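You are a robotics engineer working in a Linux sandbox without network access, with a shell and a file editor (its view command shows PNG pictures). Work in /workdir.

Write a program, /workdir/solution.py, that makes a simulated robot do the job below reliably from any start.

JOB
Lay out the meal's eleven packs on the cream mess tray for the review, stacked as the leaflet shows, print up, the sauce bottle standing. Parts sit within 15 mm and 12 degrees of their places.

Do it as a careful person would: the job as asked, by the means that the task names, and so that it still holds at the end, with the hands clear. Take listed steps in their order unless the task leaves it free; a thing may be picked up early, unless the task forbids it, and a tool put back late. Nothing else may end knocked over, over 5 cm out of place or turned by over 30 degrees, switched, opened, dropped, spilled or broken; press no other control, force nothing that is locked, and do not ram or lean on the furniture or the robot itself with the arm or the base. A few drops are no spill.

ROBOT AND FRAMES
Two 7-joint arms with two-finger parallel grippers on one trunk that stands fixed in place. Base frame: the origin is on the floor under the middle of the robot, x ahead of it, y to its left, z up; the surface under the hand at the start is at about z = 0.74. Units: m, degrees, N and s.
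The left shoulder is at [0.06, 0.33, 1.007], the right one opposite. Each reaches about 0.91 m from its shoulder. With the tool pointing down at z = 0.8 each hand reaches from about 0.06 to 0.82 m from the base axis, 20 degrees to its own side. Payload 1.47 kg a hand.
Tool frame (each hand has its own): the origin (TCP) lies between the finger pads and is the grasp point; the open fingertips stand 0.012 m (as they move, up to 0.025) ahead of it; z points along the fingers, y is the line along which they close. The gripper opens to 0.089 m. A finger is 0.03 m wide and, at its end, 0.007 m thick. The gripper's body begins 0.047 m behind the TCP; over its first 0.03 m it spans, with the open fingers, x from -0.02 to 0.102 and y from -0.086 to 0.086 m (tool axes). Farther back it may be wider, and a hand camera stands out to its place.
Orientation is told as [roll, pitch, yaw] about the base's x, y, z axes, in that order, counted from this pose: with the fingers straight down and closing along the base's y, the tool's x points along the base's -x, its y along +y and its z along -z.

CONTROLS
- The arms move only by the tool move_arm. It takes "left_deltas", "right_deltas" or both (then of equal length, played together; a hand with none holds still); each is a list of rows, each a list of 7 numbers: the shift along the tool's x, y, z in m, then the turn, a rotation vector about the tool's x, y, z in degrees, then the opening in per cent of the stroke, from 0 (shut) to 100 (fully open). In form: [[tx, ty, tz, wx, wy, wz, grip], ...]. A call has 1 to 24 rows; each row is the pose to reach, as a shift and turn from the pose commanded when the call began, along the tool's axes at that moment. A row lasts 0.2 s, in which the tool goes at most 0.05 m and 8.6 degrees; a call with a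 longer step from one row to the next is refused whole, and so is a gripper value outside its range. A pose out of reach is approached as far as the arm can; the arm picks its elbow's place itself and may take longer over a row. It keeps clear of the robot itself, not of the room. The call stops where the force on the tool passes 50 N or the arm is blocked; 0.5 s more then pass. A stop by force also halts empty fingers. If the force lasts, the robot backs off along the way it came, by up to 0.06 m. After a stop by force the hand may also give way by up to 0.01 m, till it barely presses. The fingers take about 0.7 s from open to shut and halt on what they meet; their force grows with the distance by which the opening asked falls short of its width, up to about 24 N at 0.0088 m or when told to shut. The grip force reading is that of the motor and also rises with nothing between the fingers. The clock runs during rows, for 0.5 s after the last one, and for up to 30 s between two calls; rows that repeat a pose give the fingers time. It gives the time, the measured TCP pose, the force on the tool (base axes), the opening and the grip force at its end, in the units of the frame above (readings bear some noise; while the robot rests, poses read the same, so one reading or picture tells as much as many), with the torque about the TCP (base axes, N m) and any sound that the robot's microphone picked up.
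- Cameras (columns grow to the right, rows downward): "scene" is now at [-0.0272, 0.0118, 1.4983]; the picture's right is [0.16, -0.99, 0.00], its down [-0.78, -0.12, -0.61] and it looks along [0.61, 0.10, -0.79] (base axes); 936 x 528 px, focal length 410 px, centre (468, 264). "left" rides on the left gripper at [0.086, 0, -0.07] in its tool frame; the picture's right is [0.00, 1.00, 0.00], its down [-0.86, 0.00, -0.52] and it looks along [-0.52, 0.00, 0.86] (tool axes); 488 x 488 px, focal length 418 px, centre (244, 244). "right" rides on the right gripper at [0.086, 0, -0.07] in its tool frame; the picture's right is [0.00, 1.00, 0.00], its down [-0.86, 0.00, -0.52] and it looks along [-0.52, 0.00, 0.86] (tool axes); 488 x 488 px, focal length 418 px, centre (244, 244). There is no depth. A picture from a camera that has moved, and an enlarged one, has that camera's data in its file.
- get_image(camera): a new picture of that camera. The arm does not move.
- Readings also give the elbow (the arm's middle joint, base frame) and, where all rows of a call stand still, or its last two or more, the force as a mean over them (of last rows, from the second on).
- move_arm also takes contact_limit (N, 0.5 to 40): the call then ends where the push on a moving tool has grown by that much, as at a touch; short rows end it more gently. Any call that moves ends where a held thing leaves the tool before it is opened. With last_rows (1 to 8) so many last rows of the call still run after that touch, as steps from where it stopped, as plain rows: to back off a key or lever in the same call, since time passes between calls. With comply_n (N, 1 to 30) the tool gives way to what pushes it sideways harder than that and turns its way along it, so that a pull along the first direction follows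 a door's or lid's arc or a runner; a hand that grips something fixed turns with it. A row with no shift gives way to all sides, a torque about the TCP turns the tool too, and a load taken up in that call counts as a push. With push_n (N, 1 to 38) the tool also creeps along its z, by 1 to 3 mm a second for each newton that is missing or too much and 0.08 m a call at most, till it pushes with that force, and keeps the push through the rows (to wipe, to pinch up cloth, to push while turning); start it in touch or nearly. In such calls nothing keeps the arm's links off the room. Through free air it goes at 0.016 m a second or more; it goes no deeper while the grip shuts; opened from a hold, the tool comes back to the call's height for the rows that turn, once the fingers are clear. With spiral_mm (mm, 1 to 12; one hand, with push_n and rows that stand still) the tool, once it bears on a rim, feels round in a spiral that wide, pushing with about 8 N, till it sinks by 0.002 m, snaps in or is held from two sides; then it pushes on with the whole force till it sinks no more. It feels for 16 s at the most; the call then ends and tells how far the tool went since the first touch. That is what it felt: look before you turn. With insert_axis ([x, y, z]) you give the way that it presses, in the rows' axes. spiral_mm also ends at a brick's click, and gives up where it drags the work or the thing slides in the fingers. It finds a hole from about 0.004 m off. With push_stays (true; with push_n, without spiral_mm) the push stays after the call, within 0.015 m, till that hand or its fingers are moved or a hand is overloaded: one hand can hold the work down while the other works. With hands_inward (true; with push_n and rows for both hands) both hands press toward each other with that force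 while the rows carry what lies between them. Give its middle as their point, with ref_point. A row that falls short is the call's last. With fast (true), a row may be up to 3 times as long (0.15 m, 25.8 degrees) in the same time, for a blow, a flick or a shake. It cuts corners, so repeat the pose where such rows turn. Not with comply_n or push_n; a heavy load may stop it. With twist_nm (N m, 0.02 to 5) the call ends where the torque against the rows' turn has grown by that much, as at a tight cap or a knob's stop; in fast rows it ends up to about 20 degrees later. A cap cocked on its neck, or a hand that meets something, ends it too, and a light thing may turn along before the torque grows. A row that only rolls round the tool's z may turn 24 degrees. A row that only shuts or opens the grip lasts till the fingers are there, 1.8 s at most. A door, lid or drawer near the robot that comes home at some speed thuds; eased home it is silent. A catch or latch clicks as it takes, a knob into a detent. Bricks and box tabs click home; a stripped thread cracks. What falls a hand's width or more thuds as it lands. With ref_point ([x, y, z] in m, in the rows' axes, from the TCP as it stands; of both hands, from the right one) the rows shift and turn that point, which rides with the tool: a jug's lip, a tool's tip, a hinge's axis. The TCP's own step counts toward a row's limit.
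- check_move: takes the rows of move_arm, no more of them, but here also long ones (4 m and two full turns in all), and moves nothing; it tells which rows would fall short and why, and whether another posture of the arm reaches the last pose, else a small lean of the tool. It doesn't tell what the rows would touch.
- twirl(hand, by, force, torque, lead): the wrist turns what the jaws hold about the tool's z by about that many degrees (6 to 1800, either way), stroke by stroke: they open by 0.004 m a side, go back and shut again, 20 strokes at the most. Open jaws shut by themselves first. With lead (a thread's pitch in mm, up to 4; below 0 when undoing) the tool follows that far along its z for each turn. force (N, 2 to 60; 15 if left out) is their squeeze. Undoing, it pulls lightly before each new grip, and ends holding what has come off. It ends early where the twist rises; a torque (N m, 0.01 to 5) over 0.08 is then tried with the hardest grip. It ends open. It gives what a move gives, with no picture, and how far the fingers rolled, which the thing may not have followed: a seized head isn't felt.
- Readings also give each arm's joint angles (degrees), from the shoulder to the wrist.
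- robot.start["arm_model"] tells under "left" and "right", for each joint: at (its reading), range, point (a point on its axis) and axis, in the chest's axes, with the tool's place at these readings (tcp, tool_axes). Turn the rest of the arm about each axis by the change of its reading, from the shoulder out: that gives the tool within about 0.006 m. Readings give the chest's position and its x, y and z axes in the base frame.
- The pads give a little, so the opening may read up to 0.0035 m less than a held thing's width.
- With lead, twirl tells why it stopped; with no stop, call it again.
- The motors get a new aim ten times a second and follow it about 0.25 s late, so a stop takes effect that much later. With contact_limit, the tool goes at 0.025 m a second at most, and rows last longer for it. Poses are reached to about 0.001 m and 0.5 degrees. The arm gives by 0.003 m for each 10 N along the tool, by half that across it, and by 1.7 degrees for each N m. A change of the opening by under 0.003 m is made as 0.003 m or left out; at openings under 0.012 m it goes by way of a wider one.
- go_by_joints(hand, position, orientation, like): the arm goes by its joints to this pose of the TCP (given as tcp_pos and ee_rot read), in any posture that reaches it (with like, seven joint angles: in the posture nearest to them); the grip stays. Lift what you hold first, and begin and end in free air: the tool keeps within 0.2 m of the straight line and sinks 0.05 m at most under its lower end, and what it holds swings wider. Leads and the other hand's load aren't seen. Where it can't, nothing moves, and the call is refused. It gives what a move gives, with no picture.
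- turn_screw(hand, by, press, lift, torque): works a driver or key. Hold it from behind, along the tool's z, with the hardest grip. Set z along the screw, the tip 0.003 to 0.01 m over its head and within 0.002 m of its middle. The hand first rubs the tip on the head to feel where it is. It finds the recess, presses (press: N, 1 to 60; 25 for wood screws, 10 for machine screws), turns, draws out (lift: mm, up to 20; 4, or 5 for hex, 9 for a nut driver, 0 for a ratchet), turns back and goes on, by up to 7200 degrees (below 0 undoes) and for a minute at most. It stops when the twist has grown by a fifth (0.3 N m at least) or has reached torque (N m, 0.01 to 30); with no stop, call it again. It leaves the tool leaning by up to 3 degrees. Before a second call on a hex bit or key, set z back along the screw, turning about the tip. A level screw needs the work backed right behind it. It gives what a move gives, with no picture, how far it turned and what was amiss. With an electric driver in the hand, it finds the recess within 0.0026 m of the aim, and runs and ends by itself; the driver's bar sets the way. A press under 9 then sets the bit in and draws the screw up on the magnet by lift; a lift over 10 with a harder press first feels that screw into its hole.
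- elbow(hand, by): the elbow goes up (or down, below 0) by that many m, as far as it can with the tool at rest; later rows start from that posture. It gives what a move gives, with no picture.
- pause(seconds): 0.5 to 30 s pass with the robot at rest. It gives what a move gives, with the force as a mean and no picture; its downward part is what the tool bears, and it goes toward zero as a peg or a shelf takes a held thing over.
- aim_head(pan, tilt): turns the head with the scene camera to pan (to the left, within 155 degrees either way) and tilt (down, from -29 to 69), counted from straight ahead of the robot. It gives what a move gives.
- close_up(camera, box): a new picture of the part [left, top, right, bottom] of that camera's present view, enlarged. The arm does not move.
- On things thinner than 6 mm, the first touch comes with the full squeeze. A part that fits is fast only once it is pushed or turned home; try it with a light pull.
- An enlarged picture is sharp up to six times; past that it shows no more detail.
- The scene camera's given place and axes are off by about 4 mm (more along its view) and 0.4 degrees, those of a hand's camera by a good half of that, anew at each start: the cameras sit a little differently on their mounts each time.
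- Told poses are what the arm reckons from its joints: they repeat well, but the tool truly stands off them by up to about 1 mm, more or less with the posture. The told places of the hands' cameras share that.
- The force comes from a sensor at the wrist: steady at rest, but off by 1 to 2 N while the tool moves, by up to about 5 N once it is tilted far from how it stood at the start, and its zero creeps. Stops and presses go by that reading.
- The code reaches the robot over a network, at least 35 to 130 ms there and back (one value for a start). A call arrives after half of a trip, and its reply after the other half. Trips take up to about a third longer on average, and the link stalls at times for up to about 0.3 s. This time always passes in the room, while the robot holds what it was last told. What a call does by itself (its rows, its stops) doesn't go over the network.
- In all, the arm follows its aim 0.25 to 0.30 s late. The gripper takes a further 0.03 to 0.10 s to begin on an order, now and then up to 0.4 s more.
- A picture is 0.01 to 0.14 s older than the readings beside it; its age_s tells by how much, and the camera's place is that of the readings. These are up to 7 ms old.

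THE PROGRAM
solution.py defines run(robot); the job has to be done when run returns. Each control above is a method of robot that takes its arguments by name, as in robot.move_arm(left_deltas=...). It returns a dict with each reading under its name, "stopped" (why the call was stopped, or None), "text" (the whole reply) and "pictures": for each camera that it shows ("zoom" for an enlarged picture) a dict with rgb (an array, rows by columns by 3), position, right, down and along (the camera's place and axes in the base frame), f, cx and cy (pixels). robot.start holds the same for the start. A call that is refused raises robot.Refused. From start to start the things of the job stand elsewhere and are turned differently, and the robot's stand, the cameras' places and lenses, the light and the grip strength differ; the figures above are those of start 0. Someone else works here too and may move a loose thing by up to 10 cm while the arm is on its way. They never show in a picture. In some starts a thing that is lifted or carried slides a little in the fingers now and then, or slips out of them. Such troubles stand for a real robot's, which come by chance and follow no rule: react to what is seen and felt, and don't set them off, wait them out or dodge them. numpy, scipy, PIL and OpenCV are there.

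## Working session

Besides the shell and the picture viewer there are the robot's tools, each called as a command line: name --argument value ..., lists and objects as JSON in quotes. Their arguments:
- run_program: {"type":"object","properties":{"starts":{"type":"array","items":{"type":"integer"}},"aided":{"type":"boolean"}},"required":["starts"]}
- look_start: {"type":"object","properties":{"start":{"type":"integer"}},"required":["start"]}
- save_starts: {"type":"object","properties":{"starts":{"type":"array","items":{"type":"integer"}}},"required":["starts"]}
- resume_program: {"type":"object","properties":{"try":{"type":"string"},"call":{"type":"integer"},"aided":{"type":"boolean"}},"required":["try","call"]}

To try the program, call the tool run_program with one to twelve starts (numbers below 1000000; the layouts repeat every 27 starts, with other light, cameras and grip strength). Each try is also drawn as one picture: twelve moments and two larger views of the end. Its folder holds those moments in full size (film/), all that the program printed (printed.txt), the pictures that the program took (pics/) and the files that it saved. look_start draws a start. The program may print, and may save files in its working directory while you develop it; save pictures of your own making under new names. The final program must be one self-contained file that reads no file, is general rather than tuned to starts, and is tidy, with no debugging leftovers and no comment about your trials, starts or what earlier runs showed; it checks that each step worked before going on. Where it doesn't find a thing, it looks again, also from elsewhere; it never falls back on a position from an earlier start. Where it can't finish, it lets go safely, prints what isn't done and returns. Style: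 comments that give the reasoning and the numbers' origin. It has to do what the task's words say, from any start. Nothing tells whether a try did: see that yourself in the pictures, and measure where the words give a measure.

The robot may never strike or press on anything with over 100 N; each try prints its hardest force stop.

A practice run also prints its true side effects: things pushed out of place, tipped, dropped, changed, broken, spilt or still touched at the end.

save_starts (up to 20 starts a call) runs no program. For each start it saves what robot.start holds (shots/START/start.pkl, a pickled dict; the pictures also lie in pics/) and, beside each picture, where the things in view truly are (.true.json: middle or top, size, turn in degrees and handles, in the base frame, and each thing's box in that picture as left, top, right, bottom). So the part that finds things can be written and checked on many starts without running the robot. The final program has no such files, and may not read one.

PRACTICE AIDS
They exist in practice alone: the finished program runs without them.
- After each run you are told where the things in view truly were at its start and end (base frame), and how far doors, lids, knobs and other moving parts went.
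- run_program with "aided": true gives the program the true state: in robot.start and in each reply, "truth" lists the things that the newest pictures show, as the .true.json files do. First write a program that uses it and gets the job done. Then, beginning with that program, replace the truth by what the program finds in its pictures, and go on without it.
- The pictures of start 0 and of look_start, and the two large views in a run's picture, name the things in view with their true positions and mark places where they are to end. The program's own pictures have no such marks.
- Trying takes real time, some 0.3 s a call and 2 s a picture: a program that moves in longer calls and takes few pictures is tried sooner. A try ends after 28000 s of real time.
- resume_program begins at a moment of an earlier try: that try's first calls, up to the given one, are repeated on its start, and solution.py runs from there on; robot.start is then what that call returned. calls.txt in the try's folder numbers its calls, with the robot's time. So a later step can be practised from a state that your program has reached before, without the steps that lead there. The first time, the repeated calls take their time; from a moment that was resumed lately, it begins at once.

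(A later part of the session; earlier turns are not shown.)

```bash
cd /workdir/dev; cat src/a_head.py src/b_arm.py src/c_world.py
```

```text
"""Lay out the eleven packs of menu 9 on the mess tray, as its leaflet shows."""
import itertools
from collections import namedtuple

import cv2
import numpy as np
from scipy.spatial.transform import Rotation

# ---------------------------------------------------------------------------------------------
# The job. Lengths are in m, angles in degrees, poses are 4 x 4 matrices.
# ---------------------------------------------------------------------------------------------

TABLE = 0.74
TRAY_SIZE = (0.380, 0.230)
TRAY_FLOOR, TRAY_RIM = TABLE + 0.003, TABLE + 0.018
# The four wells at the rim's height as (x from, x to, y from, y to). The tray's x runs toward the
# big well, its y toward the bottle's side; all is scaled off the leaflet's view "from above".
WELLS = ((0.035, 0.176, -0.105, 0.105), (-0.072, 0.027, -0.105, 0.105),
         (-0.173, -0.080, -0.104, 0.012), (-0.173, -0.080, 0.020, 0.104))

# size: along the tray's x and y and upward, as the pack is to lie; place: its middle in the tray's
# frame; on: what carries it. The order is that of the leaflet's steps 2 to 7.
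Pack = namedtuple("Pack", "size place on")
PACKS = {
    "cracker": Pack((0.082, 0.172, 0.016), (-0.0224, 0.0), ()),
    "sachet": Pack((0.074, 0.098, 0.008), (-0.1263, -0.046), ()),
    "stew": Pack((0.118, 0.186, 0.021), (0.1057, 0.0), ()),
    "heater": Pack((0.112, 0.180, 0.008), (0.1057, 0.0), ("stew",)),
    "cake": Pack((0.104, 0.084, 0.014), (0.1057, -0.047), ("heater",)),
    "raisins": Pack((0.104, 0.084, 0.014), (0.1057, 0.047), ("heater",)),
    "sundries": Pack((0.096, 0.124, 0.012), (0.1057, 0.0), ("cake", "raisins")),
    "matches": Pack((0.053, 0.036, 0.016), (-0.1263, -0.046), ("sachet",)),
    "mints": Pack((0.070, 0.018, 0.018), (-0.0224, -0.049), ("cracker",)),
    "jam": Pack((0.050, 0.088, 0.016), (-0.0224, 0.0275), ("cracker",)),
    "bottle": Pack((0.023, 0.023, 0.065), (-0.1263, 0.062), ()),
}

# A rack's x runs across its slots, the way that the packs' print faces. Its slots are 47 mm apart;
# each pack is given with its slot's x and its own place along the slot.
Rack = namedtuple("Rack", "size slots")
RACKS = {
    "small rack": Rack((0.091, 0.190), {"cracker": (-0.0235, 0.0), "sachet": (0.0235, 0.0)}),
    "big rack": Rack((0.185, 0.225), {"stew": (-0.0705, 0.0), "heater": (-0.0235, 0.0),
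                                      "sundries": (0.0235, 0.0), "cake": (0.0705, 0.058),
                                      "raisins": (0.0705, -0.058)}),
}
RACK_FLOOR, RACK_TOP = TABLE + 0.010, TABLE + 0.048

STROKE = 0.089
X, Y, Z = np.eye(3)
TOOL_DOWN = np.diag([-1.0, 1.0, -1.0])


class Setback(Exception):
    """A step didn't go as planned; the pack is looked for again and the step planned anew."""


# ---------------------------------------------------------------------------------------------
# Geometry
# ---------------------------------------------------------------------------------------------

def unit(v):
    return v / np.maximum(np.linalg.norm(v, axis=-1, keepdims=True), 1e-12)


def pose(p=(0, 0, 0), R=None):
    T = np.eye(4)
    T[:3, 3] = p
    if R is not None:
        T[:3, :3] = R
    return T


def turn(axis, angle):
    """The pose that turns about an axis through the origin."""
    return pose(R=Rotation.from_rotvec(np.radians(angle) * np.asarray(axis, float)).as_matrix())


def level(x, y, z, yaw):
    return pose((x, y, z)) @ turn(Z, yaw)


def moved(T, shift):
    return pose(shift) @ T


def inv(T):
    return np.linalg.inv(T)


def carry(T, points):
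    return np.asarray(points) @ T[:3, :3].T + T[:3, 3]


def yaw_of(T):
    return np.degrees(np.arctan2(T[1, 0], T[0, 0]))


def twist_of(T):
    """The turn about z that is left of a pose's rotation once its lean is taken out."""
    return np.degrees(np.arctan2(T[1, 0] - T[0, 1], T[0, 0] + T[1, 1]))


def wrap(angle, period=360):
    return (angle + period / 2) % period - period / 2


def apart(A, B):
    """Distance and angle between two poses."""
    cos = (np.trace(A[:3, :3].T @ B[:3, :3]) - 1) / 2
    return np.linalg.norm(A[:3, 3] - B[:3, 3]), np.degrees(np.arccos(np.clip(cos, -1, 1)))


def between(A, B, step=0.02, step_angle=3.5):
    """Evenly spaced poses from A (left out) to B."""
    distance, angle = apart(A, B)
    n = int(max(1, np.ceil(distance / step - 1e-6), np.ceil(angle / step_angle - 1e-6)))
    s = np.arange(1, n + 1)[:, None] / n
    poses = np.tile(np.eye(4), (n, 1, 1))
    poses[:, :3, 3] = A[:3, 3] + s * (B[:3, 3] - A[:3, 3])
    poses[:, :3, :3] = A[:3, :3] @ Rotation.from_rotvec(
        s * Rotation.from_matrix(A[:3, :3].T @ B[:3, :3]).as_rotvec()).as_matrix()
    return list(poses)


def through(keys, **steps):
    return [T for A, B in zip(keys, keys[1:]) for T in between(A, B, **steps)]


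def corners(size):
    return np.array(list(itertools.product(*[(-s / 2, s / 2) for s in size])))


def distances(points, boxes):
    """Distance of each point from the nearest of the boxes (pose, size); below 0 inside one."""
    nearest = np.full(points.shape[:-1], np.inf)
    for T, size in boxes:
        out = np.abs((points - T[:3, 3]) @ T[:3, :3]) - np.asarray(size) / 2
        nearest = np.minimum(nearest, np.linalg.norm(np.maximum(out, 0), axis=-1)
                             + np.minimum(out.max(-1), 0))
    return nearest


# ---------------------------------------------------------------------------------------------
# The arms
# ---------------------------------------------------------------------------------------------

FINGER_WIDTH = 0.032
# The hand camera in the tool's frame: x is the picture's right, y its down, z its view.
HAND_CAMERA = pose((0.086, 0, -0.07), np.array([[0, -0.855, -0.518], [1, 0, 0], [0, -0.518, 0.855]]))


def tip_ahead(opening):
    """The fingers swing on links of 55 mm: their tips stand 12 (open) to 25 mm ahead of the TCP."""
    return np.sqrt(0.055 ** 2 - (opening / 2 - 0.009) ** 2) - 0.030


def hand_balls(opening, fingers=True):
    """The hand as balls (x, y, z, radius) in the tool's frame, measured off its outline in the
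    scene camera. All but the fingers, which have to come close, are 4 mm larger than life."""
    tip, balls = tip_ahead(opening), []
    for side in (-1, 1):
        if fingers:
            balls += [(x, side * (opening / 2 + 0.0035), tip - z, 0.0035)
                      for x in (-0.013, -0.0045, 0.0045, 0.013) for z in np.arange(0.003, 0.043, 0.0075)]
            balls += [(0, side * (opening / 2 + 0.008), tip - z, 0.006) for z in (0.016, 0.026, 0.036)]
        root = np.array([0, side * (opening / 2 + 0.014), tip - 0.050, 0.012])
        knuckle = np.array([0, side * (0.046 + 0.38 * opening), -0.043 - 0.3 * opening, 0.013])
        balls += list(np.linspace(root, knuckle, 4))
        balls += [(x, side * y, -0.058, 0.015) for x in (-0.014, 0.014) for y in (0.014, 0.041)]
        balls += [(0, side * 0.024, z, 0.035) for z in (-0.085, -0.108, -0.130)]
    balls += [(0.088, 0, -0.080, 0.027), (0.058, 0, -0.108, 0.016), (-0.043, 0, -0.102, 0.025),
              (0, 0, -0.165, 0.050), (0, 0, -0.205, 0.050), (0, 0, -0.255, 0.058)]
    return np.array(balls)


def load_balls(size, grip):
    """A held pack as balls round its rim; grip is the tool's pose in the pack's frame."""
    radius = min(size) / 2
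    grid = [np.linspace(radius - s / 2, s / 2 - radius, int(np.ceil((s - 2 * radius) / 0.015)) + 1)
            for s in size]
    middles = np.array(list(itertools.product(*grid)))
    rim = (np.abs(middles[:, 0]) > grid[0][-1] - 1e-9) | (np.abs(middles[:, 1]) > grid[1][-1] - 1e-9)
    return np.c_[carry(inv(grip), middles[rim]), np.full(rim.sum(), 1.3 * radius)]


def room_round(poses, balls, boxes):
    """The least gap between the balls and the boxes, for each tool pose."""
    poses = np.asarray(poses)
    middles = balls[:, :3] @ poses[:, :3, :3].transpose(0, 2, 1) + poses[:, None, :3, 3]
    return (distances(middles, boxes) - balls[:, 3]).min(1)


class Arm:
    """One arm: its kinematics, its paths and its moves.

    Long ways are gone by the joints, to postures worked out here. Left to itself the arm lets its
    elbow wander till a joint reaches its stop, so straight rows serve only near the things.
    """

    def __init__(self, robot, side):
        self.robot, self.side = robot, side
        self.sign = 1 if side == "left" else -1
        model = robot.start["arm_model"][side]
        chest = pose(robot.start["chest position"], np.array(robot.start["chest axes"]).T)
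        self.zero, self.limits = np.radians(model["at"]), np.array(model["range"])
        self.points = carry(chest, model["point"])
        self.axes = unit(np.array(model["axis"]) @ chest[:3, :3].T)
        self.tool = chest @ pose(model["tcp"], np.array(model["tool_axes"]).T)
        self.shoulder, wrist = self.points[0], carry(inv(self.tool), self.points[5])
        self.wrist_back, self.wrist_aside = -wrist[2], np.hypot(*wrist[:2])
        self.read(robot.start)
        self.aim, self.opening = self.pose, self.width

    def read(self, reply):
        angles = Rotation.from_euler("xyz", reply[self.side + "_ee_rot"], degrees=True)
        self.pose = pose(reply[self.side + "_tcp_pos"], angles.as_matrix() @ TOOL_DOWN)
        self.width = reply[self.side + "_grip_width"]
        self.joints = np.array(reply[self.side + "_joint angles"])

    def forward(self, postures):
        """Tool poses, joint points and joint axes for rows of joint angles."""
        T = np.tile(np.eye(4), (len(postures), 1, 1))
        points, axes = [], []
        for point, axis, angle in zip(self.points, self.axes, (np.radians(postures) - self.zero).T):
            points.append(T[:, :3, :3] @ point + T[:, :3, 3])
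            axes.append(T[:, :3, :3] @ axis)
            K = np.cross(np.eye(3), axis)
            step = np.tile(np.eye(4), (len(T), 1, 1))
            step[:, :3, :3] += np.sin(angle)[:, None, None] * K + (1 - np.cos(angle))[:, None, None] * (K @ K)
            step[:, :3, 3] = point - step[:, :3, :3] @ point
            T = T @ step
        return T @ self.tool, np.stack(points, 1), np.stack(axes, 1)

    def follow(self, postures, goal, rolls=None, steps=6):
        """The joint angles that bring the tool to a goal with the least motion (damped least
        squares), as rows do, and by how much they miss it. rolls draws the upper arm to those angles."""
        for i in range(steps):
            T, points, axes = self.forward(postures)
            twist = Rotation.from_matrix(goal[:3, :3] @ T[:, :3, :3].transpose(0, 2, 1)).as_rotvec()
            miss = np.c_[goal[:3, 3] - T[:, :3, 3], 0.25 * twist]
            J = np.concatenate([np.cross(axes, T[:, None, :3, 3] - points), 0.25 * axes], 2)
            back = J @ np.linalg.inv(J.transpose(0, 2, 1) @ J + 2e-4 * np.eye(6))
            ease = np.zeros((len(T), 7, 1))
            if rolls is not None and i < steps - 3:
                ease[:, 2, 0] = 0.6 * np.radians(rolls - postures[:, 2])
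            step = np.degrees(ease + back @ (miss[..., None] - J.transpose(0, 2, 1) @ ease))[..., 0]
            postures = postures + step / np.maximum(1, np.abs(step).max(1, keepdims=True) / 25)
            postures[:, 3] = np.maximum(postures[:, 3], 26)  # the elbow is straight at 23 degrees
        return postures, np.linalg.norm(miss, axis=1)

    def spare(self, postures):
        """How far the joints are from their stops."""
        return np.minimum(postures - self.limits[:, 0], self.limits[:, 1] - postures).min(-1)

    def postures(self, poses):
        """Joint angles for poses that follow each other by rows; None if the joints don't allow them.
        The elbow is up, or swung aside where that keeps the wrist off its stops."""
        rolls, lowest = np.array([0, 25, -25, 50, -50]), int(np.argmin([T[2, 3] for T in poses]))
        out = self.wrists(poses[lowest]) - self.shoulder
        seeds = np.tile([-self.sign * np.degrees(np.arctan2(out[1], out[0])), 5, 0, 105, 0, 65, 0], (len(rolls), 1))
        T, _, axes = self.forward(seeds[:1])
        seeds[:, 6] = twist_of(poses[lowest] @ inv(T[0])) * np.sign(axes[0, 6, 2])
        found = {lowest: self.follow(seeds, poses[lowest], rolls, 22)}
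        found[lowest] = wrap(found[lowest][0]), found[lowest][1]
        for i in [*range(lowest + 1, len(poses)), *range(lowest - 1, -1, -1)]:
            found[i] = self.follow(found[i - np.sign(i - lowest)][0], poses[i])
        postures, misses = [np.array([found[i][part] for i in range(len(poses))]) for part in (0, 1)]
        spare = np.where(misses.max(0) < 0.003, self.spare(postures).min(0), -99)
        best = np.argmax(np.minimum(spare, 35) - np.abs(rolls) / 5)
        return postures[:, best] if spare[best] > 8 else None

    def wrists(self, poses):
        """Where the forearm ends: behind the TCP and off the tool's axis, toward the shoulder."""
        along = np.asarray(poses)[..., :3, 2]
        behind = np.asarray(poses)[..., :3, 3] - self.wrist_back * along
        return behind + self.wrist_aside * unit(np.cross(along, np.cross(self.shoulder - behind, along)))

    def strain(self, poses):
        """0 for tool poses well within reach, 1 where the wrist is 9 mm short of the 0.649 m that
        the straight arm spans, and likewise where it is folded up near the shoulder."""
        span = np.linalg.norm(self.wrists(poses) - self.shoulder, axis=-1)
        return np.max([(span - 0.60) / 0.04, (0.22 - span) / 0.06, 0 * span], 0)

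    def gaps(self, poses, balls, boxes):
        """The least gap to the boxes at each pose. The forearm is taken to run straight toward the
        shoulder, which is the lowest that it gets."""
        wrists = self.wrists(poses)
        forearm = np.linspace(wrists, (wrists + self.shoulder) / 2, 4, axis=1)
        return np.minimum(room_round(poses, balls, boxes), distances(forearm, boxes).min(1) - 0.06)

    def clear_of(self, T, balls, boxes):
        """The nearest pose over T, in a free straight line, at which the hand has 30 mm of room."""
        gap, inward = self.gaps([T], balls, boxes)[0], unit((self.shoulder - T[:3, 3]) * (1, 1, 0))
        for rise, pull in sorted(itertools.product((0, 0.02, 0.04, 0.06, 0.09, 0.12, 0.16), (0, 0.035, 0.08)), key=sum):
            up = moved(T, Z * rise + inward * pull)
            gaps = self.gaps(between(T, up, step=0.01), balls, boxes)
            if gaps[-1] > 0.03 and gaps.min() > min(gap, 0.02) - 0.003 and self.strain(up) <= max(1.1, self.strain(T)):
                return up
        return None

    def route(self, start, joints, ahead, balls, boxes):
        """A free way from a pose and posture to the first of the poses ahead, arriving in a posture
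        that suits them all; or None. It is given as the pose to which the hand rises, the postures
        through which the arm swings and the pose from which the hand comes down."""
        up, over = self.clear_of(start, balls, boxes), self.clear_of(ahead[0], balls, boxes)
        last = None if up is None or over is None else self.postures([over] + ahead)
        if last is None:
            return None
        first, last = self.follow(joints[None], up)[0][0], last[0]
        # Where something is in the way, the shoulder lifts the arm and the elbow draws it in.
        for lift, fold, stops in [(0, 0, ())] + [(lift, fold, stops) for fold in (0, 25, 50) for lift in (12, 24, 36)
                                                 for stops in ((0.5,), (0.15, 0.85), (0, 1))]:
            raised = np.array([0, -lift - 0.6 * fold, 0, fold, 0, lift - 0.4 * fold, 0])
            keys = np.array([first] + [first + s * (last - first) + raised for s in stops] + [last])
            # Hops of 70 degrees at most keep the robot from choosing a way of its own.
            hops = np.concatenate([np.linspace(a, b, int(np.abs(b - a)[:6].max() // 70) + 2)[1:] for a, b in zip(keys, keys[1:])])
            swing = np.concatenate([np.linspace(a, b, int(np.abs(b - a).max() // 4) + 3) for a, b in zip(keys, keys[1:])])
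            if (self.spare(hops).min() > 3 and self.strain(self.forward(hops)[0]).max() < 1.3
                    and self.gaps(self.forward(swing)[0], balls, boxes).min() > 0.023):
                return up, hops, over
        return None

    def play(self, poses, opening=None, **options):
        """Run one row per pose. Gives the reason if the robot stopped the call."""
        self.opening = self.opening if opening is None else opening
        for first in range(0, len(poses), 24):
            steps = inv(self.aim) @ np.asarray(poses[first:first + 24])
            rows = np.c_[steps[:, :3, 3], Rotation.from_matrix(steps[:, :3, :3]).as_rotvec(degrees=True),
                         np.full(len(steps), np.clip(100 * self.opening / STROKE, 0, 100))]
            stopped = self.arrive(self.robot.move_arm(**{self.side + "_deltas": rows.tolist()}, **options),
                                  self.aim @ steps[-1])
            if stopped:
                return stopped
        return None

    def arrive(self, reply, aim):
        """Rows count from the commanded pose, which after a stop is where the tool got to."""
        self.read(reply)
        distance, angle = apart(aim, self.pose)
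        self.aim = self.pose if reply["stopped"] or distance > 0.004 or angle > 2 else aim
        return reply["stopped"] or ("the arm fell short" if distance > 0.008 or angle > 4 else None)

    def go(self, keys, opening=None, step=0.03, **options):
        """Move in straight lines through the key poses; a stop is a setback."""
        stopped = self.play(through([self.aim] + keys, step=step, step_angle=7.2), opening, **options)
        if stopped:
            raise Setback(stopped)

    def feel(self, goal, force=2.0, step=0.004):
        """Move slowly toward a pose and tell whether the hand met something on the way."""
        return bool(self.play(between(self.aim, goal, step=step), contact_limit=force))

    def set_opening(self, opening):
        self.play([self.aim] * 2, opening)

    def swing(self, posture, goal):
        angles = Rotation.from_matrix(goal[:3, :3] @ TOOL_DOWN).as_euler("xyz", degrees=True)
        try:
            stopped = self.arrive(self.robot.go_by_joints(hand=self.side, position=goal[:3, 3].tolist(),
                                                          orientation=angles.tolist(), like=posture.tolist()), goal)
        except self.robot.Refused:
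            # The robot's own search misses some postures; rows along the same arc get there too.
            return self.go([*self.forward(np.linspace(self.joints, posture, 16))[0][1:-1], goal])
        if stopped:
            raise Setback(stopped)

    def travel(self, ahead, boxes, load=None):
        """Go to the first of the poses ahead, keeping the hand and its load clear of the boxes."""
        balls = hand_balls(self.width) if load is None else np.r_[hand_balls(self.width), load]
        route = self.route(self.aim, self.joints, ahead, balls, boxes)
        if route is None:
            raise Setback("no free way")
        up, postures, over = route
        if apart(self.aim, up)[0] > 0.001:
            self.go([up])
        for posture, hop in zip(postures, [*self.forward(postures)[0][:-1], over]):
            self.swing(posture, hop)
        if apart(over, ahead[0])[0] > 0.001:
            self.go(ahead[:1])


# ---------------------------------------------------------------------------------------------
# What is known of the table
# ---------------------------------------------------------------------------------------------

LEAFLET_WIDTH, LEAFLET_LENGTH, LEAFLET_LEAN = 0.42, 0.305, 30


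def slot_pose(rack, name):
    """A pack as it stands in its rack, in the rack's frame: its x points down, its z is the print."""
    x, y = RACKS[rack].slots[name]
    return pose((x, y, RACK_FLOOR - TABLE + PACKS[name].size[0] / 2)) @ turn(Y, 90)


def rack_walls(rack):
    """The x of each of a rack's walls: they are 4 mm thick and leave a pack 2 mm of play a side."""
    return sorted({round(x + side * (PACKS[name].size[2] / 2 + 0.004), 4)
                   for name, (x, _) in RACKS[rack].slots.items() for side in (-1, 1)})


def tray_walls():
    """The tray's rim and ribs as boxes in its frame. The walls slope, so they are taken 4 mm wider."""
    big, middle, small, _ = WELLS
    x, y = TRAY_SIZE[0] / 2, TRAY_SIZE[1] / 2
    spans = [(-x, x, -y, big[2]), (-x, x, big[3], y), (-x, small[0], -y, y), (small[1], middle[0], -y, y),
             (middle[1], big[0], -y, y), (big[1], x, -y, y), (small[0], small[1], small[3], WELLS[3][2])]
    height = TRAY_RIM - TABLE
    return [(pose(((a + b) / 2, (c + d) / 2, height / 2)), (b - a + 0.008, d - c + 0.008, height))
            for a, b, c, d in spans]


class World:
    """The pose of each thing. Packs have theirs at their middle, the rest on the table's top."""

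    def __init__(self):
        self.at = {}

    def rest_height(self, name):
        """Height of the face that a pack is to lie on."""
        below = PACKS[name].on
        return self.rest_height(below[0]) + PACKS[below[0]].size[2] if below else TRAY_FLOOR

    def goal(self, name):
        pack = PACKS[name]
        return self.at["tray"] @ pose((*pack.place, self.rest_height(name) + pack.size[2] / 2 - TABLE))

    def error(self, name):
        """How far a pack is from its place, and by what angle. The leaflet's drawings carry no
        print, so a pack may lie either way round, and the bottle at any turn."""
        off = inv(self.goal(name)) @ self.at[name]
        tilt = np.degrees(np.arccos(np.clip(off[2, 2], -1, 1)))
        return np.linalg.norm(off[:3, 3]), tilt if name == "bottle" else max(tilt, abs(wrap(yaw_of(off), 180)))

    def standing(self, name):
        """The rack in which a pack stands on edge, or None."""
        for rack in RACKS:
            if name in RACKS[rack].slots and abs(self.at[name][2, 2]) < 0.5:
                return rack
        return None

    def contents(self, rack):
        return [name for name in RACKS[rack].slots if name in self.at and self.standing(name)]

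    def on_tray(self, name):
        return name in self.at and (np.abs(carry(inv(self.at["tray"]), self.at[name][:3, 3])[:2]) < np.divide(TRAY_SIZE, 2)).all()

    def boxes(self, without=(), open_wells=False, graze=0.0):
        """All that the hands must keep clear of, as (pose, size), the table first. The hand's model
        has some margin; graze gives that much of it up."""
        boxes = []
        for name, T in self.at.items():
            if name in without:
                continue
            if name in PACKS:
                boxes.append((T, PACKS[name].size))
            elif name in RACKS:
                walls, (width, length) = rack_walls(name), RACKS[name].size
                boxes.append((T, (width, length, 2 * (RACK_FLOOR - TABLE))))
                boxes.append((T @ pose(X * (walls[0] + walls[-1]) / 2),
                              (walls[-1] - walls[0] + 0.004, length - 0.016, 2 * (RACK_TOP - TABLE))))
            elif name == "tray" and open_wells:
                boxes.append((T, (*TRAY_SIZE, 2 * (TRAY_FLOOR - TABLE))))
                boxes += [(T @ part, size) for part, size in tray_walls()]
            elif name == "tray":
                boxes.append((T, (*TRAY_SIZE, 2 * (TRAY_RIM - TABLE))))
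            elif name == "leaflet":
                # Its frame is at the middle of its foot, x into the sheet; behind it is the wall.
                boxes.append((T @ turn(Y, LEAFLET_LEAN) @ pose((0.045, 0, LEAFLET_LENGTH / 2)),
                              (0.10, LEAFLET_WIDTH + 0.01, LEAFLET_LENGTH + 0.01)))
                boxes.append((T @ pose((0.30, 0, 0)), (0.2, 3.0, 2.0)))
        return [(pose((0.7, 0, TABLE - 0.05)), (1.2, 2.4, 0.1))] + [
            (T, np.subtract(size, (2 * graze, 2 * graze, 0))) for T, size in boxes]
```

```bash
cd /workdir/dev; cat src/d_eyes.py
```

```text
# ---------------------------------------------------------------------------------------------
# Seeing
# ---------------------------------------------------------------------------------------------

# A tint is (ln red/green, ln blue/green) less that of the table, which takes out both brightness
# and a camera's colour cast. Each surface is a line of tints, from shade to warm light or sheen.
TINTS = {
    "table": [(-0.04, 0.06), (0.03, -0.04), (0.07, -0.13)],
    "tray": [(0.04, -0.05), (0.08, -0.17)],
    "wood": [(0.22, -0.20), (0.48, -0.65)],
    "cracker": [(0.11, 0.05), (0.25, -0.12)],
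    "sachet": [(0.0, 0.15), (0.03, 0.07), (0.10, 0.02)],
    "stew": [(0.15, -0.11), (0.18, -0.20), (0.20, -0.40)],
    "heater": [(-0.06, -0.08), (-0.13, -0.17), (0.05, -0.28)],
    "cake": [(0.14, -0.30), (0.23, -0.95)],
    "raisins": [(0.20, 0.02), (0.20, 0.20), (0.30, 0.42)],
    "sundries": [(0.0, 0.15), (0.03, 0.07), (0.10, 0.02)],
    "matches": [(0.46, -0.38), (0.65, -1.20)],
    "mints": [(-0.08, 0.20), (-0.60, 0.60)],
    "jam": [(0.38, 0.08), (1.0, -0.08)],
    "bottle": [(0.35, -0.08), (1.10, -0.30), (1.45, -0.65)],
    "cap": [(-0.10, -0.10), (-0.22, -0.20), (-0.45, -0.52)],
    "label": [(-0.02, 0.03), (0.12, -0.11)],
}
SURFACES = [*TINTS, "other"]
CARTONS = ("stew", "matches", "mints")
# The bottle from its foot up, as (surface, from, to, diameter).
BOTTLE = (("bottle", 0, 0.006, 0.023), ("label", 0.006, 0.027, 0.023), ("bottle", 0.027, 0.043, 0.023),
          ("bottle", 0.043, 0.054, 0.016), ("cap", 0.054, 0.065, 0.014))
SCATTER = np.random.default_rng(0).random((3000, 3)) - 0.5
NEIGHBOURS = np.array(list(itertools.product((0, -1, 1), repeat=3)))


def likeness_table(line):
    """How like a surface each tint is, in steps of 0.01 from -2 on. Strong tints scatter more."""
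    canvas = cv2.polylines(np.ones((400, 400), np.uint8), [np.int32(np.round(line, 2) * 100 + 200.5)], False, 0)
    scatter = 0.03 + 0.08 * np.hypot(*np.mgrid[-2:2:0.01, -2:2:0.01])
    return np.exp(-0.5 * (cv2.distanceTransform(canvas, cv2.DIST_L2, 5) / 100 / scatter) ** 2).astype(np.float32)


LIKENESS = [likeness_table(line) for line in TINTS.values()] + [np.full((400, 400), 0.3, np.float32)]


def shape(name):
    """What a thing looks like, as boxes (surface, pose, size) in its own frame."""
    if name == "bottle":
        # Seen from all round, a square is on average as wide as a circle of 4 / pi times its side.
        return [(surface, pose(Z * ((a + b - PACKS[name].size[2]) / 2)), (0.8 * d, 0.8 * d, b - a))
                for surface, a, b, d in BOTTLE]
    if name in CARTONS:
        return [(name, np.eye(4), PACKS[name].size)]
    if name in PACKS:
        # A pouch is a flat seam at half its height round a pillow.
        x, y, z = PACKS[name].size
        return [(name, np.eye(4), (x - inset, y - inset, z * share)) for inset, share in ((0, 0.05), (0.018, 0.5), (0.03, 0.85))]
    if name in RACKS:
        (width, length), height = RACKS[name].size, RACK_TOP - TABLE
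        return [("wood", pose(Z * (RACK_FLOOR - TABLE) / 2), (width, length, RACK_FLOOR - TABLE))] + [
            ("wood", pose((x, 0, height / 2)), (0.004, length - 0.016, height)) for x in rack_walls(name)]
    if name == "tray":
        return [("tray", np.eye(4), (*TRAY_SIZE, 2 * (TRAY_FLOOR - TABLE)))] + [
            ("tray", T, np.subtract(size, (0.008, 0.008, 0))) for T, size in tray_walls()]
    return [("other", turn(Y, LEAFLET_LEAN) @ pose(Z * LEAFLET_LENGTH / 2),
             (0.004, LEAFLET_WIDTH + 0.01, LEAFLET_LENGTH + 0.01))]


def shapes(at):
    return [(surface, T @ part, size) for name, T in at.items() for surface, part, size in shape(name)]


def finger_shapes(arm):
    """The fingers and their links as they stand in their own camera's view."""
    tip, half = tip_ahead(arm.width), arm.width / 2
    return [("other", arm.pose @ pose((0, side * (half + y), tip - z)), size) for side in (-1, 1)
            for y, z, size in ((0.005, 0.025, (0.032, 0.013, 0.052)), (0.02, 0.055, (0.028, 0.04, 0.04)))]


def cast(origin, rays, parts):
    """How far each ray (a column) runs till it meets one of the parts, and the number of that
    surface. The parts' poses may be stacks, which gives a row for each."""
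    depth, surfaces = np.full(rays.shape[1], np.inf, np.float32), np.zeros(rays.shape[1], int)
    for surface, T, size in parts:
        back = np.swapaxes(T[..., :3, :3], -1, -2).astype(np.float32)
        per_metre = 1 / (back @ rays + 1e-9)
        middle = (back @ np.float32(T[..., :3, 3] - origin)[..., None]) * per_metre
        half = np.abs(per_metre) * np.float32(size)[:, None] / 2
        near, far = (middle - half).max(-2), (middle + half).min(-2)
        met = (near < np.minimum(far, depth)) & (near > 0)
        depth, surfaces = np.where(met, near, depth), np.where(met, SURFACES.index(surface), surfaces)
    return depth, surfaces


def level_poses(x, y, z, yaw):
    """A stack of level poses."""
    x, y, z, yaw = [values.ravel() for values in np.broadcast_arrays(x, y, z, np.radians(yaw))]
    poses = np.tile(np.eye(4), (len(x), 1, 1))
    poses[:, :3, 3], poses[:, :3, :3] = np.c_[x, y, z], Rotation.from_rotvec(np.outer(yaw, Z)).as_matrix()
    return poses


def climb(score, T, steps, radius):
    """The level pose near T that scores best, found by ever smaller shifts and turns. A turn
    moves the points at the radius as far as a shift does."""
    for step in steps:
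        for _ in range(6):
            poses = T @ level_poses(*step * NEIGHBOURS.T[:2], 0, np.degrees(step / radius) * NEIGHBOURS[:, 2])
            best = np.argmax(score(poses))
            T = poses[best]
            if best == 0:
                break
    return T


def border(x0, x1, y0, y1, out, count):
    """Points along a rectangle's sides, clear of its corners, set outward by a distance."""
    s = np.linspace(0.12, 0.88, count)
    xs, ys = x0 + s * (x1 - x0), y0 + s * (y1 - y0)
    return np.array([(x, y, 0) for x in xs for y in (y0 - out, y1 + out)]
                    + [(x, y, 0) for y in ys for x in (x0 - out, x1 + out)])


# fit: how much better the thing explains what is seen of it than what lies behind does, at most 1;
# bounded: how much worse it explains what is beside it; shown: the share of it that is in view;
# move: the motion that takes it to where it is seen.
Sighting = namedtuple("Sighting", "fit bounded shown move")


class View:
    """A picture, and the ways to find things in it."""

    def __init__(self, picture, shift=(0, 0, 0), in_front=()):
        self.camera = pose(np.add(picture["position"], shift),
                           np.array([picture["right"], picture["down"], picture["along"]]).T)
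        self.f, self.centre = picture["f"], np.array([picture["cx"], picture["cy"]])
        self.fixed = [("table", pose((0.7, 0, TABLE - 0.05)), (4, 4, 0.1)), *in_front]
        logs = np.log(picture["rgb"].astype(np.float32) + 2)
        self.light = cv2.GaussianBlur(logs.mean(2), (0, 0), 0.7)
        self.tint = cv2.GaussianBlur(logs[..., ::2] - logs[..., 1:2], (0, 0), 1.0)
        self.like = None

    def balance(self, white):
        """Take the table's tint as neutral, and rate each pixel against each surface."""
        self.tint = self.tint - np.float32(white)
        red, blue = np.clip(self.tint * 100 + 200.5, 0, 399).astype(int).transpose(2, 0, 1)
        self.like = np.array([cv2.GaussianBlur(table[blue, red], (0, 0), 1.2) for table in LIKENESS])

    def pixels(self, points):
        local = (points - self.camera[:3, 3]) @ self.camera[:3, :3]
        return self.centre + self.f * local[..., :2] / np.maximum(local[..., 2:], 0.01)

    def toward(self, point, height):
        """The point at a height on the line of sight to a given one."""
        ray = point - self.camera[:3, 3]
        return point + ray * (height - point[2]) / ray[2]

    def within(self, pixels):
        return ((pixels >= 0) & (pixels < self.light.shape[::-1])).all(-1)

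    def sample(self, image, poses, points):
        """An image's values at points that ride with each of the poses."""
        pixels = np.float32(self.pixels(points @ poses[:, :3, :3].transpose(0, 2, 1) + poses[:, None, :3, 3]) - 0.5)
        return cv2.remap(image, pixels, None, cv2.INTER_LINEAR, borderMode=cv2.BORDER_REPLICATE)

    def step(self, image, poses, inner, outer, most):
        """By how much an image is lighter at the inner points than at the outer ones. Each pair
        counts only up to a limit, so that one strong edge can't stand in for a whole outline."""
        rise = self.sample(image, poses, inner) - self.sample(image, poses, outer)
        return np.tanh(np.maximum(rise / most, -0.3)).mean(1)

    def rays(self, pixels):
        return np.float32(self.camera[:3, :3] @ np.c_[(pixels + 0.5 - self.centre) / self.f, np.ones(len(pixels))].T)

    def behind(self, pixels, others):
        """The rays through pixels, how far they run among the other things and how well those fit."""
        rays = self.rays(pixels)
        depth, surfaces = cast(self.camera[:3, 3], rays, self.fixed + others)
        return rays, depth, surfaces, self.like[surfaces, pixels[:, 1], pixels[:, 0]]

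    def fit(self, at, others, steps=(0.008, 0.004, 0.002, 0.001, 0.0005)):
        """Shift and turn things as one to where they explain the picture best. Rays are cast at
        them among the others, so whatever hides them or lies behind them is allowed for."""
        first = next(iter(at.values()))
        start = T = level(*first[:3, 3], twist_of(first))
        is_round = "bottle" in at and first[2, 2] > 0.9
        parts = shapes({name: inv(start) @ thing for name, thing in at.items()})
        bounds = np.concatenate([carry(part, corners(size)) for _, part, size in parts])
        middle, extent = (bounds.max(0) + bounds.min(0)) / 2, np.ptp(bounds, axis=0)
        for stage in filter(len, (steps[:2], steps[2:])):
            scatter = SCATTER[:1000] if stage[0] > 0.003 else SCATTER
            pixels = self.pixels(carry(T, middle + scatter * (extent + 5 * stage[0] * (X + Y))))
            pixels = pixels[self.within(pixels)].astype(int)
            rays, depth, behind, rival = self.behind(pixels, others)
            gains = self.like[:, pixels[:, 1], pixels[:, 0]] - rival

            def rate(poses):
                own, surfaces = cast(self.camera[:3, 3], rays, [(s, poses @ part, size) for s, part, size in parts])
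                return np.where(own < depth, np.take_along_axis(gains, surfaces, 0), 0).sum(1), own

            T = climb(lambda poses: rate(poses)[0], T, stage, np.inf if is_round else extent[:2].max() / 2)
        (total,), (own,) = rate(T[None])
        seen, whole = (own < depth).sum(), np.isfinite(own).sum() * len(scatter) / max(len(pixels), 1)
        beside = np.isinf(own) & (behind != SURFACES.index("other"))
        bounded = -gains[SURFACES.index(parts[0][0]), beside].sum() / max(beside.sum(), 1)
        return Sighting(total / max(seen, 1), bounded, seen / max(whole, 1), T @ inv(start))

    def table_tint(self, others):
        pixels = self.pixels((0.6, 0, TABLE) + SCATTER * (0.5, 1.0, 0))
        pixels = pixels[self.within(pixels)].astype(int)
        bare = cast(self.camera[:3, 3], self.rays(pixels), self.fixed + others)[1] == SURFACES.index("table")
        return np.median(self.tint[pixels[bare, 1], pixels[bare, 0]], axis=0)

    def patches(self, surface, width, others):
        """The points on the other things behind the best three patches of a surface's tint."""
        grid = np.mgrid[1:self.light.shape[0]:4, 1:self.light.shape[1]:4]
        pixels = grid.reshape(2, -1)[::-1].T
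        rays, depth, surfaces, rival = self.behind(pixels, others)
        points = self.camera[:3, 3] + (rays * np.minimum(depth, 9)).T
        in_reach = (surfaces != SURFACES.index("other")) & (np.abs(points[:, :2] - (0.65, 0)) < (0.45, 0.7)).all(1)
        gain = np.maximum(self.like[SURFACES.index(surface), pixels[:, 1], pixels[:, 0]] - rival, 0) * in_reach
        gain = cv2.GaussianBlur(gain.reshape(grid.shape[1:]), (0, 0), 0.25 * width * self.f / 4 / np.median(depth))
        count, labels = cv2.connectedComponents(np.uint8(gain > max(0.06, 0.3 * gain.max())))
        peaks = [np.argmax(gain * (labels == label)) for label in range(1, count)]
        return points[sorted(peaks, key=lambda peak: -gain.flat[peak])[:3]]

    def tray(self, guess=None):
        """The tray's pose and the share of its outline that shows. Its tint is close to that of
        the table in warm light, so it is found by the step at its rim: lighter and more yellow."""
        image = self.light + 3 * (self.tint[..., 0] - self.tint[..., 1])
        x, y = np.divide(TRAY_SIZE, 2)
        rim = Z * (TRAY_RIM - TABLE)

        def outline(poses, gap, count=12):
            return self.step(image, poses, *[border(-x, x, -y, y, out, count) + rim for out in (-gap, gap)], 0.4)

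        def wells(poses):
            return self.step(self.light, poses, *[np.concatenate([border(*well, out, 6) for well in WELLS]) + rim
                                                  for out in (0.003, -0.004)], 0.15)

        xs, ys = np.mgrid[0.34:0.80:0.01, -0.28:0.28:0.01]
        if guess is None or outline(guess[None], 0.006)[0] < 0.5:
            yaws = range(0, 180, 4) if guess is None else yaw_of(guess) + np.arange(-32, 33, 4)
            grids = [level_poses(xs, ys, TABLE, yaw) for yaw in yaws]
            bests = np.array([grid[np.argmax(outline(grid, 0.008, 6))] for grid in grids])
            T = bests[np.argmax(outline(bests, 0.008))]
        else:
            T = guess
        T = climb(lambda poses: outline(poses, 0.005) + outline(poses, 0.0015), T, (0.004, 0.002), x)
        T = climb(lambda poses: outline(poses, 0.0015, 30), T, (0.001, 0.0005, 0.00025), x)
        if guess is None:
            both = np.array([T, T @ turn(Z, 180)])
            T = both[np.argmax(wells(both))]
        return T, outline(T[None], 0.003)[0]

    def leaflet(self):
        """The leaflet's pose: a light sheet full of drawings that leans at the table's far side."""
        ink = cv2.GaussianBlur(np.minimum(np.abs(self.light - cv2.GaussianBlur(self.light, (0, 0), 2)), 0.15), (0, 0), 3)

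        def sheet(out):
            return carry(turn(Y, LEAFLET_LEAN - 90), border(0, LEAFLET_LENGTH, -LEAFLET_WIDTH / 2, LEAFLET_WIDTH / 2, out, 12))

        def score(poses):
            return self.step(self.light, poses, sheet(-0.005), sheet(0.006), 0.3) + 10 * self.sample(ink, poses, sheet(-0.06)).mean(1)

        xs, ys = np.mgrid[0.62:1.02:0.006, -0.3:0.3:0.008]
        grids = [level_poses(xs, ys, TABLE, yaw) for yaw in range(-9, 10, 3)]
        bests = np.array([grid[np.argmax(score(grid))] for grid in grids])
        T = climb(score, bests[np.argmax(score(bests))], (0.004, 0.002), LEAFLET_WIDTH / 2)
        return T, score(T[None])[0]


# A thing counts as found from this fit on: half of what the worst true sightings reach.
FOUND, HIDDEN = 0.22, 0.3
# The big things come first, so that they are known as the background of the small ones.
THINGS = ("leaflet", "tray", *RACKS, *sorted(PACKS, key=lambda name: -np.prod(PACKS[name].size[:2])))
RESTS = {"matches": (np.eye(4), turn(X, 90), turn(Y, 90)), "bottle": (np.eye(4), turn(Y, 90), turn(Y, -90))}


class Eyes:
    """Keeps the world up to date from the cameras."""

    def __init__(self, robot, world):
        self.robot, self.world = robot, world
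        self.white, self.box = {}, None
        self.shift = np.zeros(3)  # what the scene camera's told place is off by

    def others(self, *names):
        return shapes({name: T for name, T in self.world.at.items() if name not in names})

    def view(self, camera, box=None, in_front=()):
        reply = self.robot.close_up(camera=camera, box=box) if box else self.robot.get_image(camera=camera)
        view = View(reply["pictures"]["zoom" if box else camera], self.shift * (camera == "scene"), in_front)
        if camera not in self.white:
            self.white[camera] = view.table_tint(self.others())
        view.balance(self.white[camera])
        return view

    def hand_view(self, arm):
        return self.view(arm.side, in_front=finger_shapes(arm))

    def move(self, names, motion):
        for name in names:
            self.world.at[name] = motion @ self.world.at[name]

    def find_leaflet(self, view):
        T, score = view.leaflet()
        if score > 0.9:
            self.world.at["leaflet"] = T

    def find_tray(self, view, least=(0.003, 1.2)):
        """The tray is taken to be where it was unless it is clearly seen elsewhere."""
        at = self.world.at
        T, outline = view.tray(at.get("tray"))
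        if outline > 0.6 and "tray" not in at:
            at["tray"] = T
        elif outline > 0.6 and np.greater(apart(T, at["tray"]), least).any():
            self.move(["tray", *filter(self.world.on_tray, PACKS)], T @ inv(at["tray"]))

    def best_of(self, view, guesses):
        """The guess (poses by name) that fits best, moved to where it does; empty if none fits."""
        rough = [view.fit(guess, self.others(*guess), (0.016, 0.006)) for guess in guesses]
        best, most = {}, 0
        for i in np.argsort([-sighting.fit * sighting.shown * (sighting.bounded > 0.15) for sighting in rough])[:4]:
            guess = {name: rough[i].move @ T for name, T in guesses[i].items()}
            sighting = view.fit(guess, self.others(*guess), (0.004, 0.003, 0.002, 0.001))
            # One outline can fit a box both flat and on its side, and flat is far the likelier.
            worth = sighting.fit * sighting.shown * (1 if next(iter(guess.values()))[2, 2] > 0.5 else 0.7)
            if sighting.fit > FOUND and sighting.shown > HIDDEN and rough[i].bounded > 0.15 and worth > most:
                best, most = {name: sighting.move @ T for name, T in guess.items()}, worth
        return best

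    def find_rack(self, view, rack):
        """A rack is fitted as one with the packs that stand in it, which tell its way round."""
        at = self.world.at
        if rack in at:
            group = {name: at[name] for name in (rack, *self.world.contents(rack))}
            sighting = view.fit(group, self.others(*group))
            if sighting.fit > 0.4:
                return self.move(group, sighting.move)
            parts = {name: inv(at[rack]) @ T for name, T in group.items()}
        else:
            parts = {rack: np.eye(4), **{name: slot_pose(rack, name) for name in RACKS[rack].slots}}
        # The wood that is seen stands about 25 mm over the table.
        points = [view.toward(point, TABLE + 0.025) for point in view.patches("wood", 0.12, self.others(*parts))]
        at.update(self.best_of(view, [{name: level(*point[:2], TABLE, yaw) @ T for name, T in parts.items()}
                                      for point in points for yaw in range(0, 360, 30)]))

    def settled(self, view, name, T):
        """A pack's pose, moved along the line of sight till it rests on what is under it."""
        points = carry(T, corners(PACKS[name].size))
        above = np.array([*T[:2, 3], 3.0])
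        rays = (points + T[:3, 3]) / 2 - above
        depth, _ = cast(above, np.float32(rays.T / -rays[:, 2]), view.fixed[:1] + self.others(name))
        return pose(view.toward(T[:3, 3], 3.0 - depth.min() + np.ptp(points[:, 2]) / 2), T[:3, :3])

    def find_pack(self, view, name):
        """Search a whole view for a pack, in every way that it can rest. Tell whether it was found."""
        at, size = self.world.at, PACKS[name].size
        guesses = [self.settled(view, name, level(*point, yaw) @ rest)
                   for point in view.patches(name, min(size[:2]), self.others(name))
                   for rest in RESTS.get(name, [np.eye(4)]) for yaw in range(0, 180, 30)]
        guesses += [at[rack] @ slot_pose(rack, name) for rack in RACKS if rack in at and name in RACKS[rack].slots]
        found = self.best_of(view, [{name: T} for T in guesses])
        at.update(found)
        if found and not self.world.standing(name):
            at[name] = self.settled(view, name, at[name])
        return bool(found)

    def follow(self, view, name):
        """Look for a pack where it is thought to be, then all over. Tell whether it was seen."""
        before = self.world.at[name]
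        sighting = view.fit({name: before}, self.others(name))
        if sighting.shown < HIDDEN:
            return False
        if sighting.fit > FOUND:
            self.move([name], sighting.move)
            if apart(before, self.world.at[name])[0] < 0.015:
                return True
        return self.find_pack(view, name) or sighting.fit > FOUND

    def find(self, view, name):
        if name == "leaflet":
            self.find_leaflet(view)
        elif name == "tray":
            self.find_tray(view)
        elif name in RACKS:
            self.find_rack(view, name)
        elif name not in self.world.at:
            self.find_pack(view, name)
        elif not self.world.standing(name):
            self.follow(view, name)

    def begin(self):
        """Aim the head at the table. The enlarged part of its view spans all that is in reach."""
        self.robot.aim_head(pan=0, tilt=48)
        view = self.view("scene")
        self.find_leaflet(view)
        pixels = view.pixels(np.array([(0.38, 0.56, TABLE), (0.38, -0.45, TABLE), (0.96, 0, TABLE + 0.08)]))
        self.box = np.r_[np.maximum(pixels.min(0), 0), np.minimum(pixels.max(0), view.light.shape[::-1])].astype(int).tolist()

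    def survey(self, handled=None):
        """Look at everything. A pack that has just been handled has to be seen, or it is missing;
        any other stays where it was unless it is seen elsewhere."""
        view = self.view("scene", self.box)
        if handled in self.world.at and not self.world.standing(handled) and not self.follow(view, handled):
            del self.world.at[handled]
        for name in THINGS[1:]:
            if name != handled or name not in self.world.at:
                self.find(view, name)

    def find_missing(self, view):
        for name in THINGS:
            if name not in self.world.at:
                self.find(view, name)

    def watch_tray(self):
        """The arm hides much of the tray now, so only a clear shift counts."""
        self.find_tray(self.view("scene", self.box), (0.008, 3))

    def calibrate(self, trays):
        """The hands' cameras are nearer and truer: shift the scene camera to agree with their trays."""
        at = self.world.at
        shift = np.mean([T[:3, 3] for T in trays], axis=0) - at["tray"][:3, 3]
        twist = np.mean([0] + [yaw_of(inv(at["tray"]) @ T) for T in trays])
        self.shift += shift
        self.move(list(at), pose(shift))
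        at["tray"] = at["tray"] @ turn(Z, twist)

    def look_closely(self, arm, name):
        """Measure a pack from the hand that is about to take it, and tell whether it is there."""
        at, view, rack = self.world.at, self.hand_view(arm), self.world.standing(name)
        if rack:
            # Edge on, a pack shows little of its place along the slot; its rack shows that well.
            group = {thing: at[thing] for thing in (rack, *self.world.contents(rack))}
            self.move(group, view.fit(group, self.others(*group)).move)
        sighting = view.fit({name: at[name]}, self.others(name), (0.0002,) if rack else (0.008, 0.004, 0.002, 0.001, 0.0005))
        found = sighting.fit > FOUND and sighting.shown > HIDDEN
        if found:
            self.move([name], sighting.move)
        return found
```

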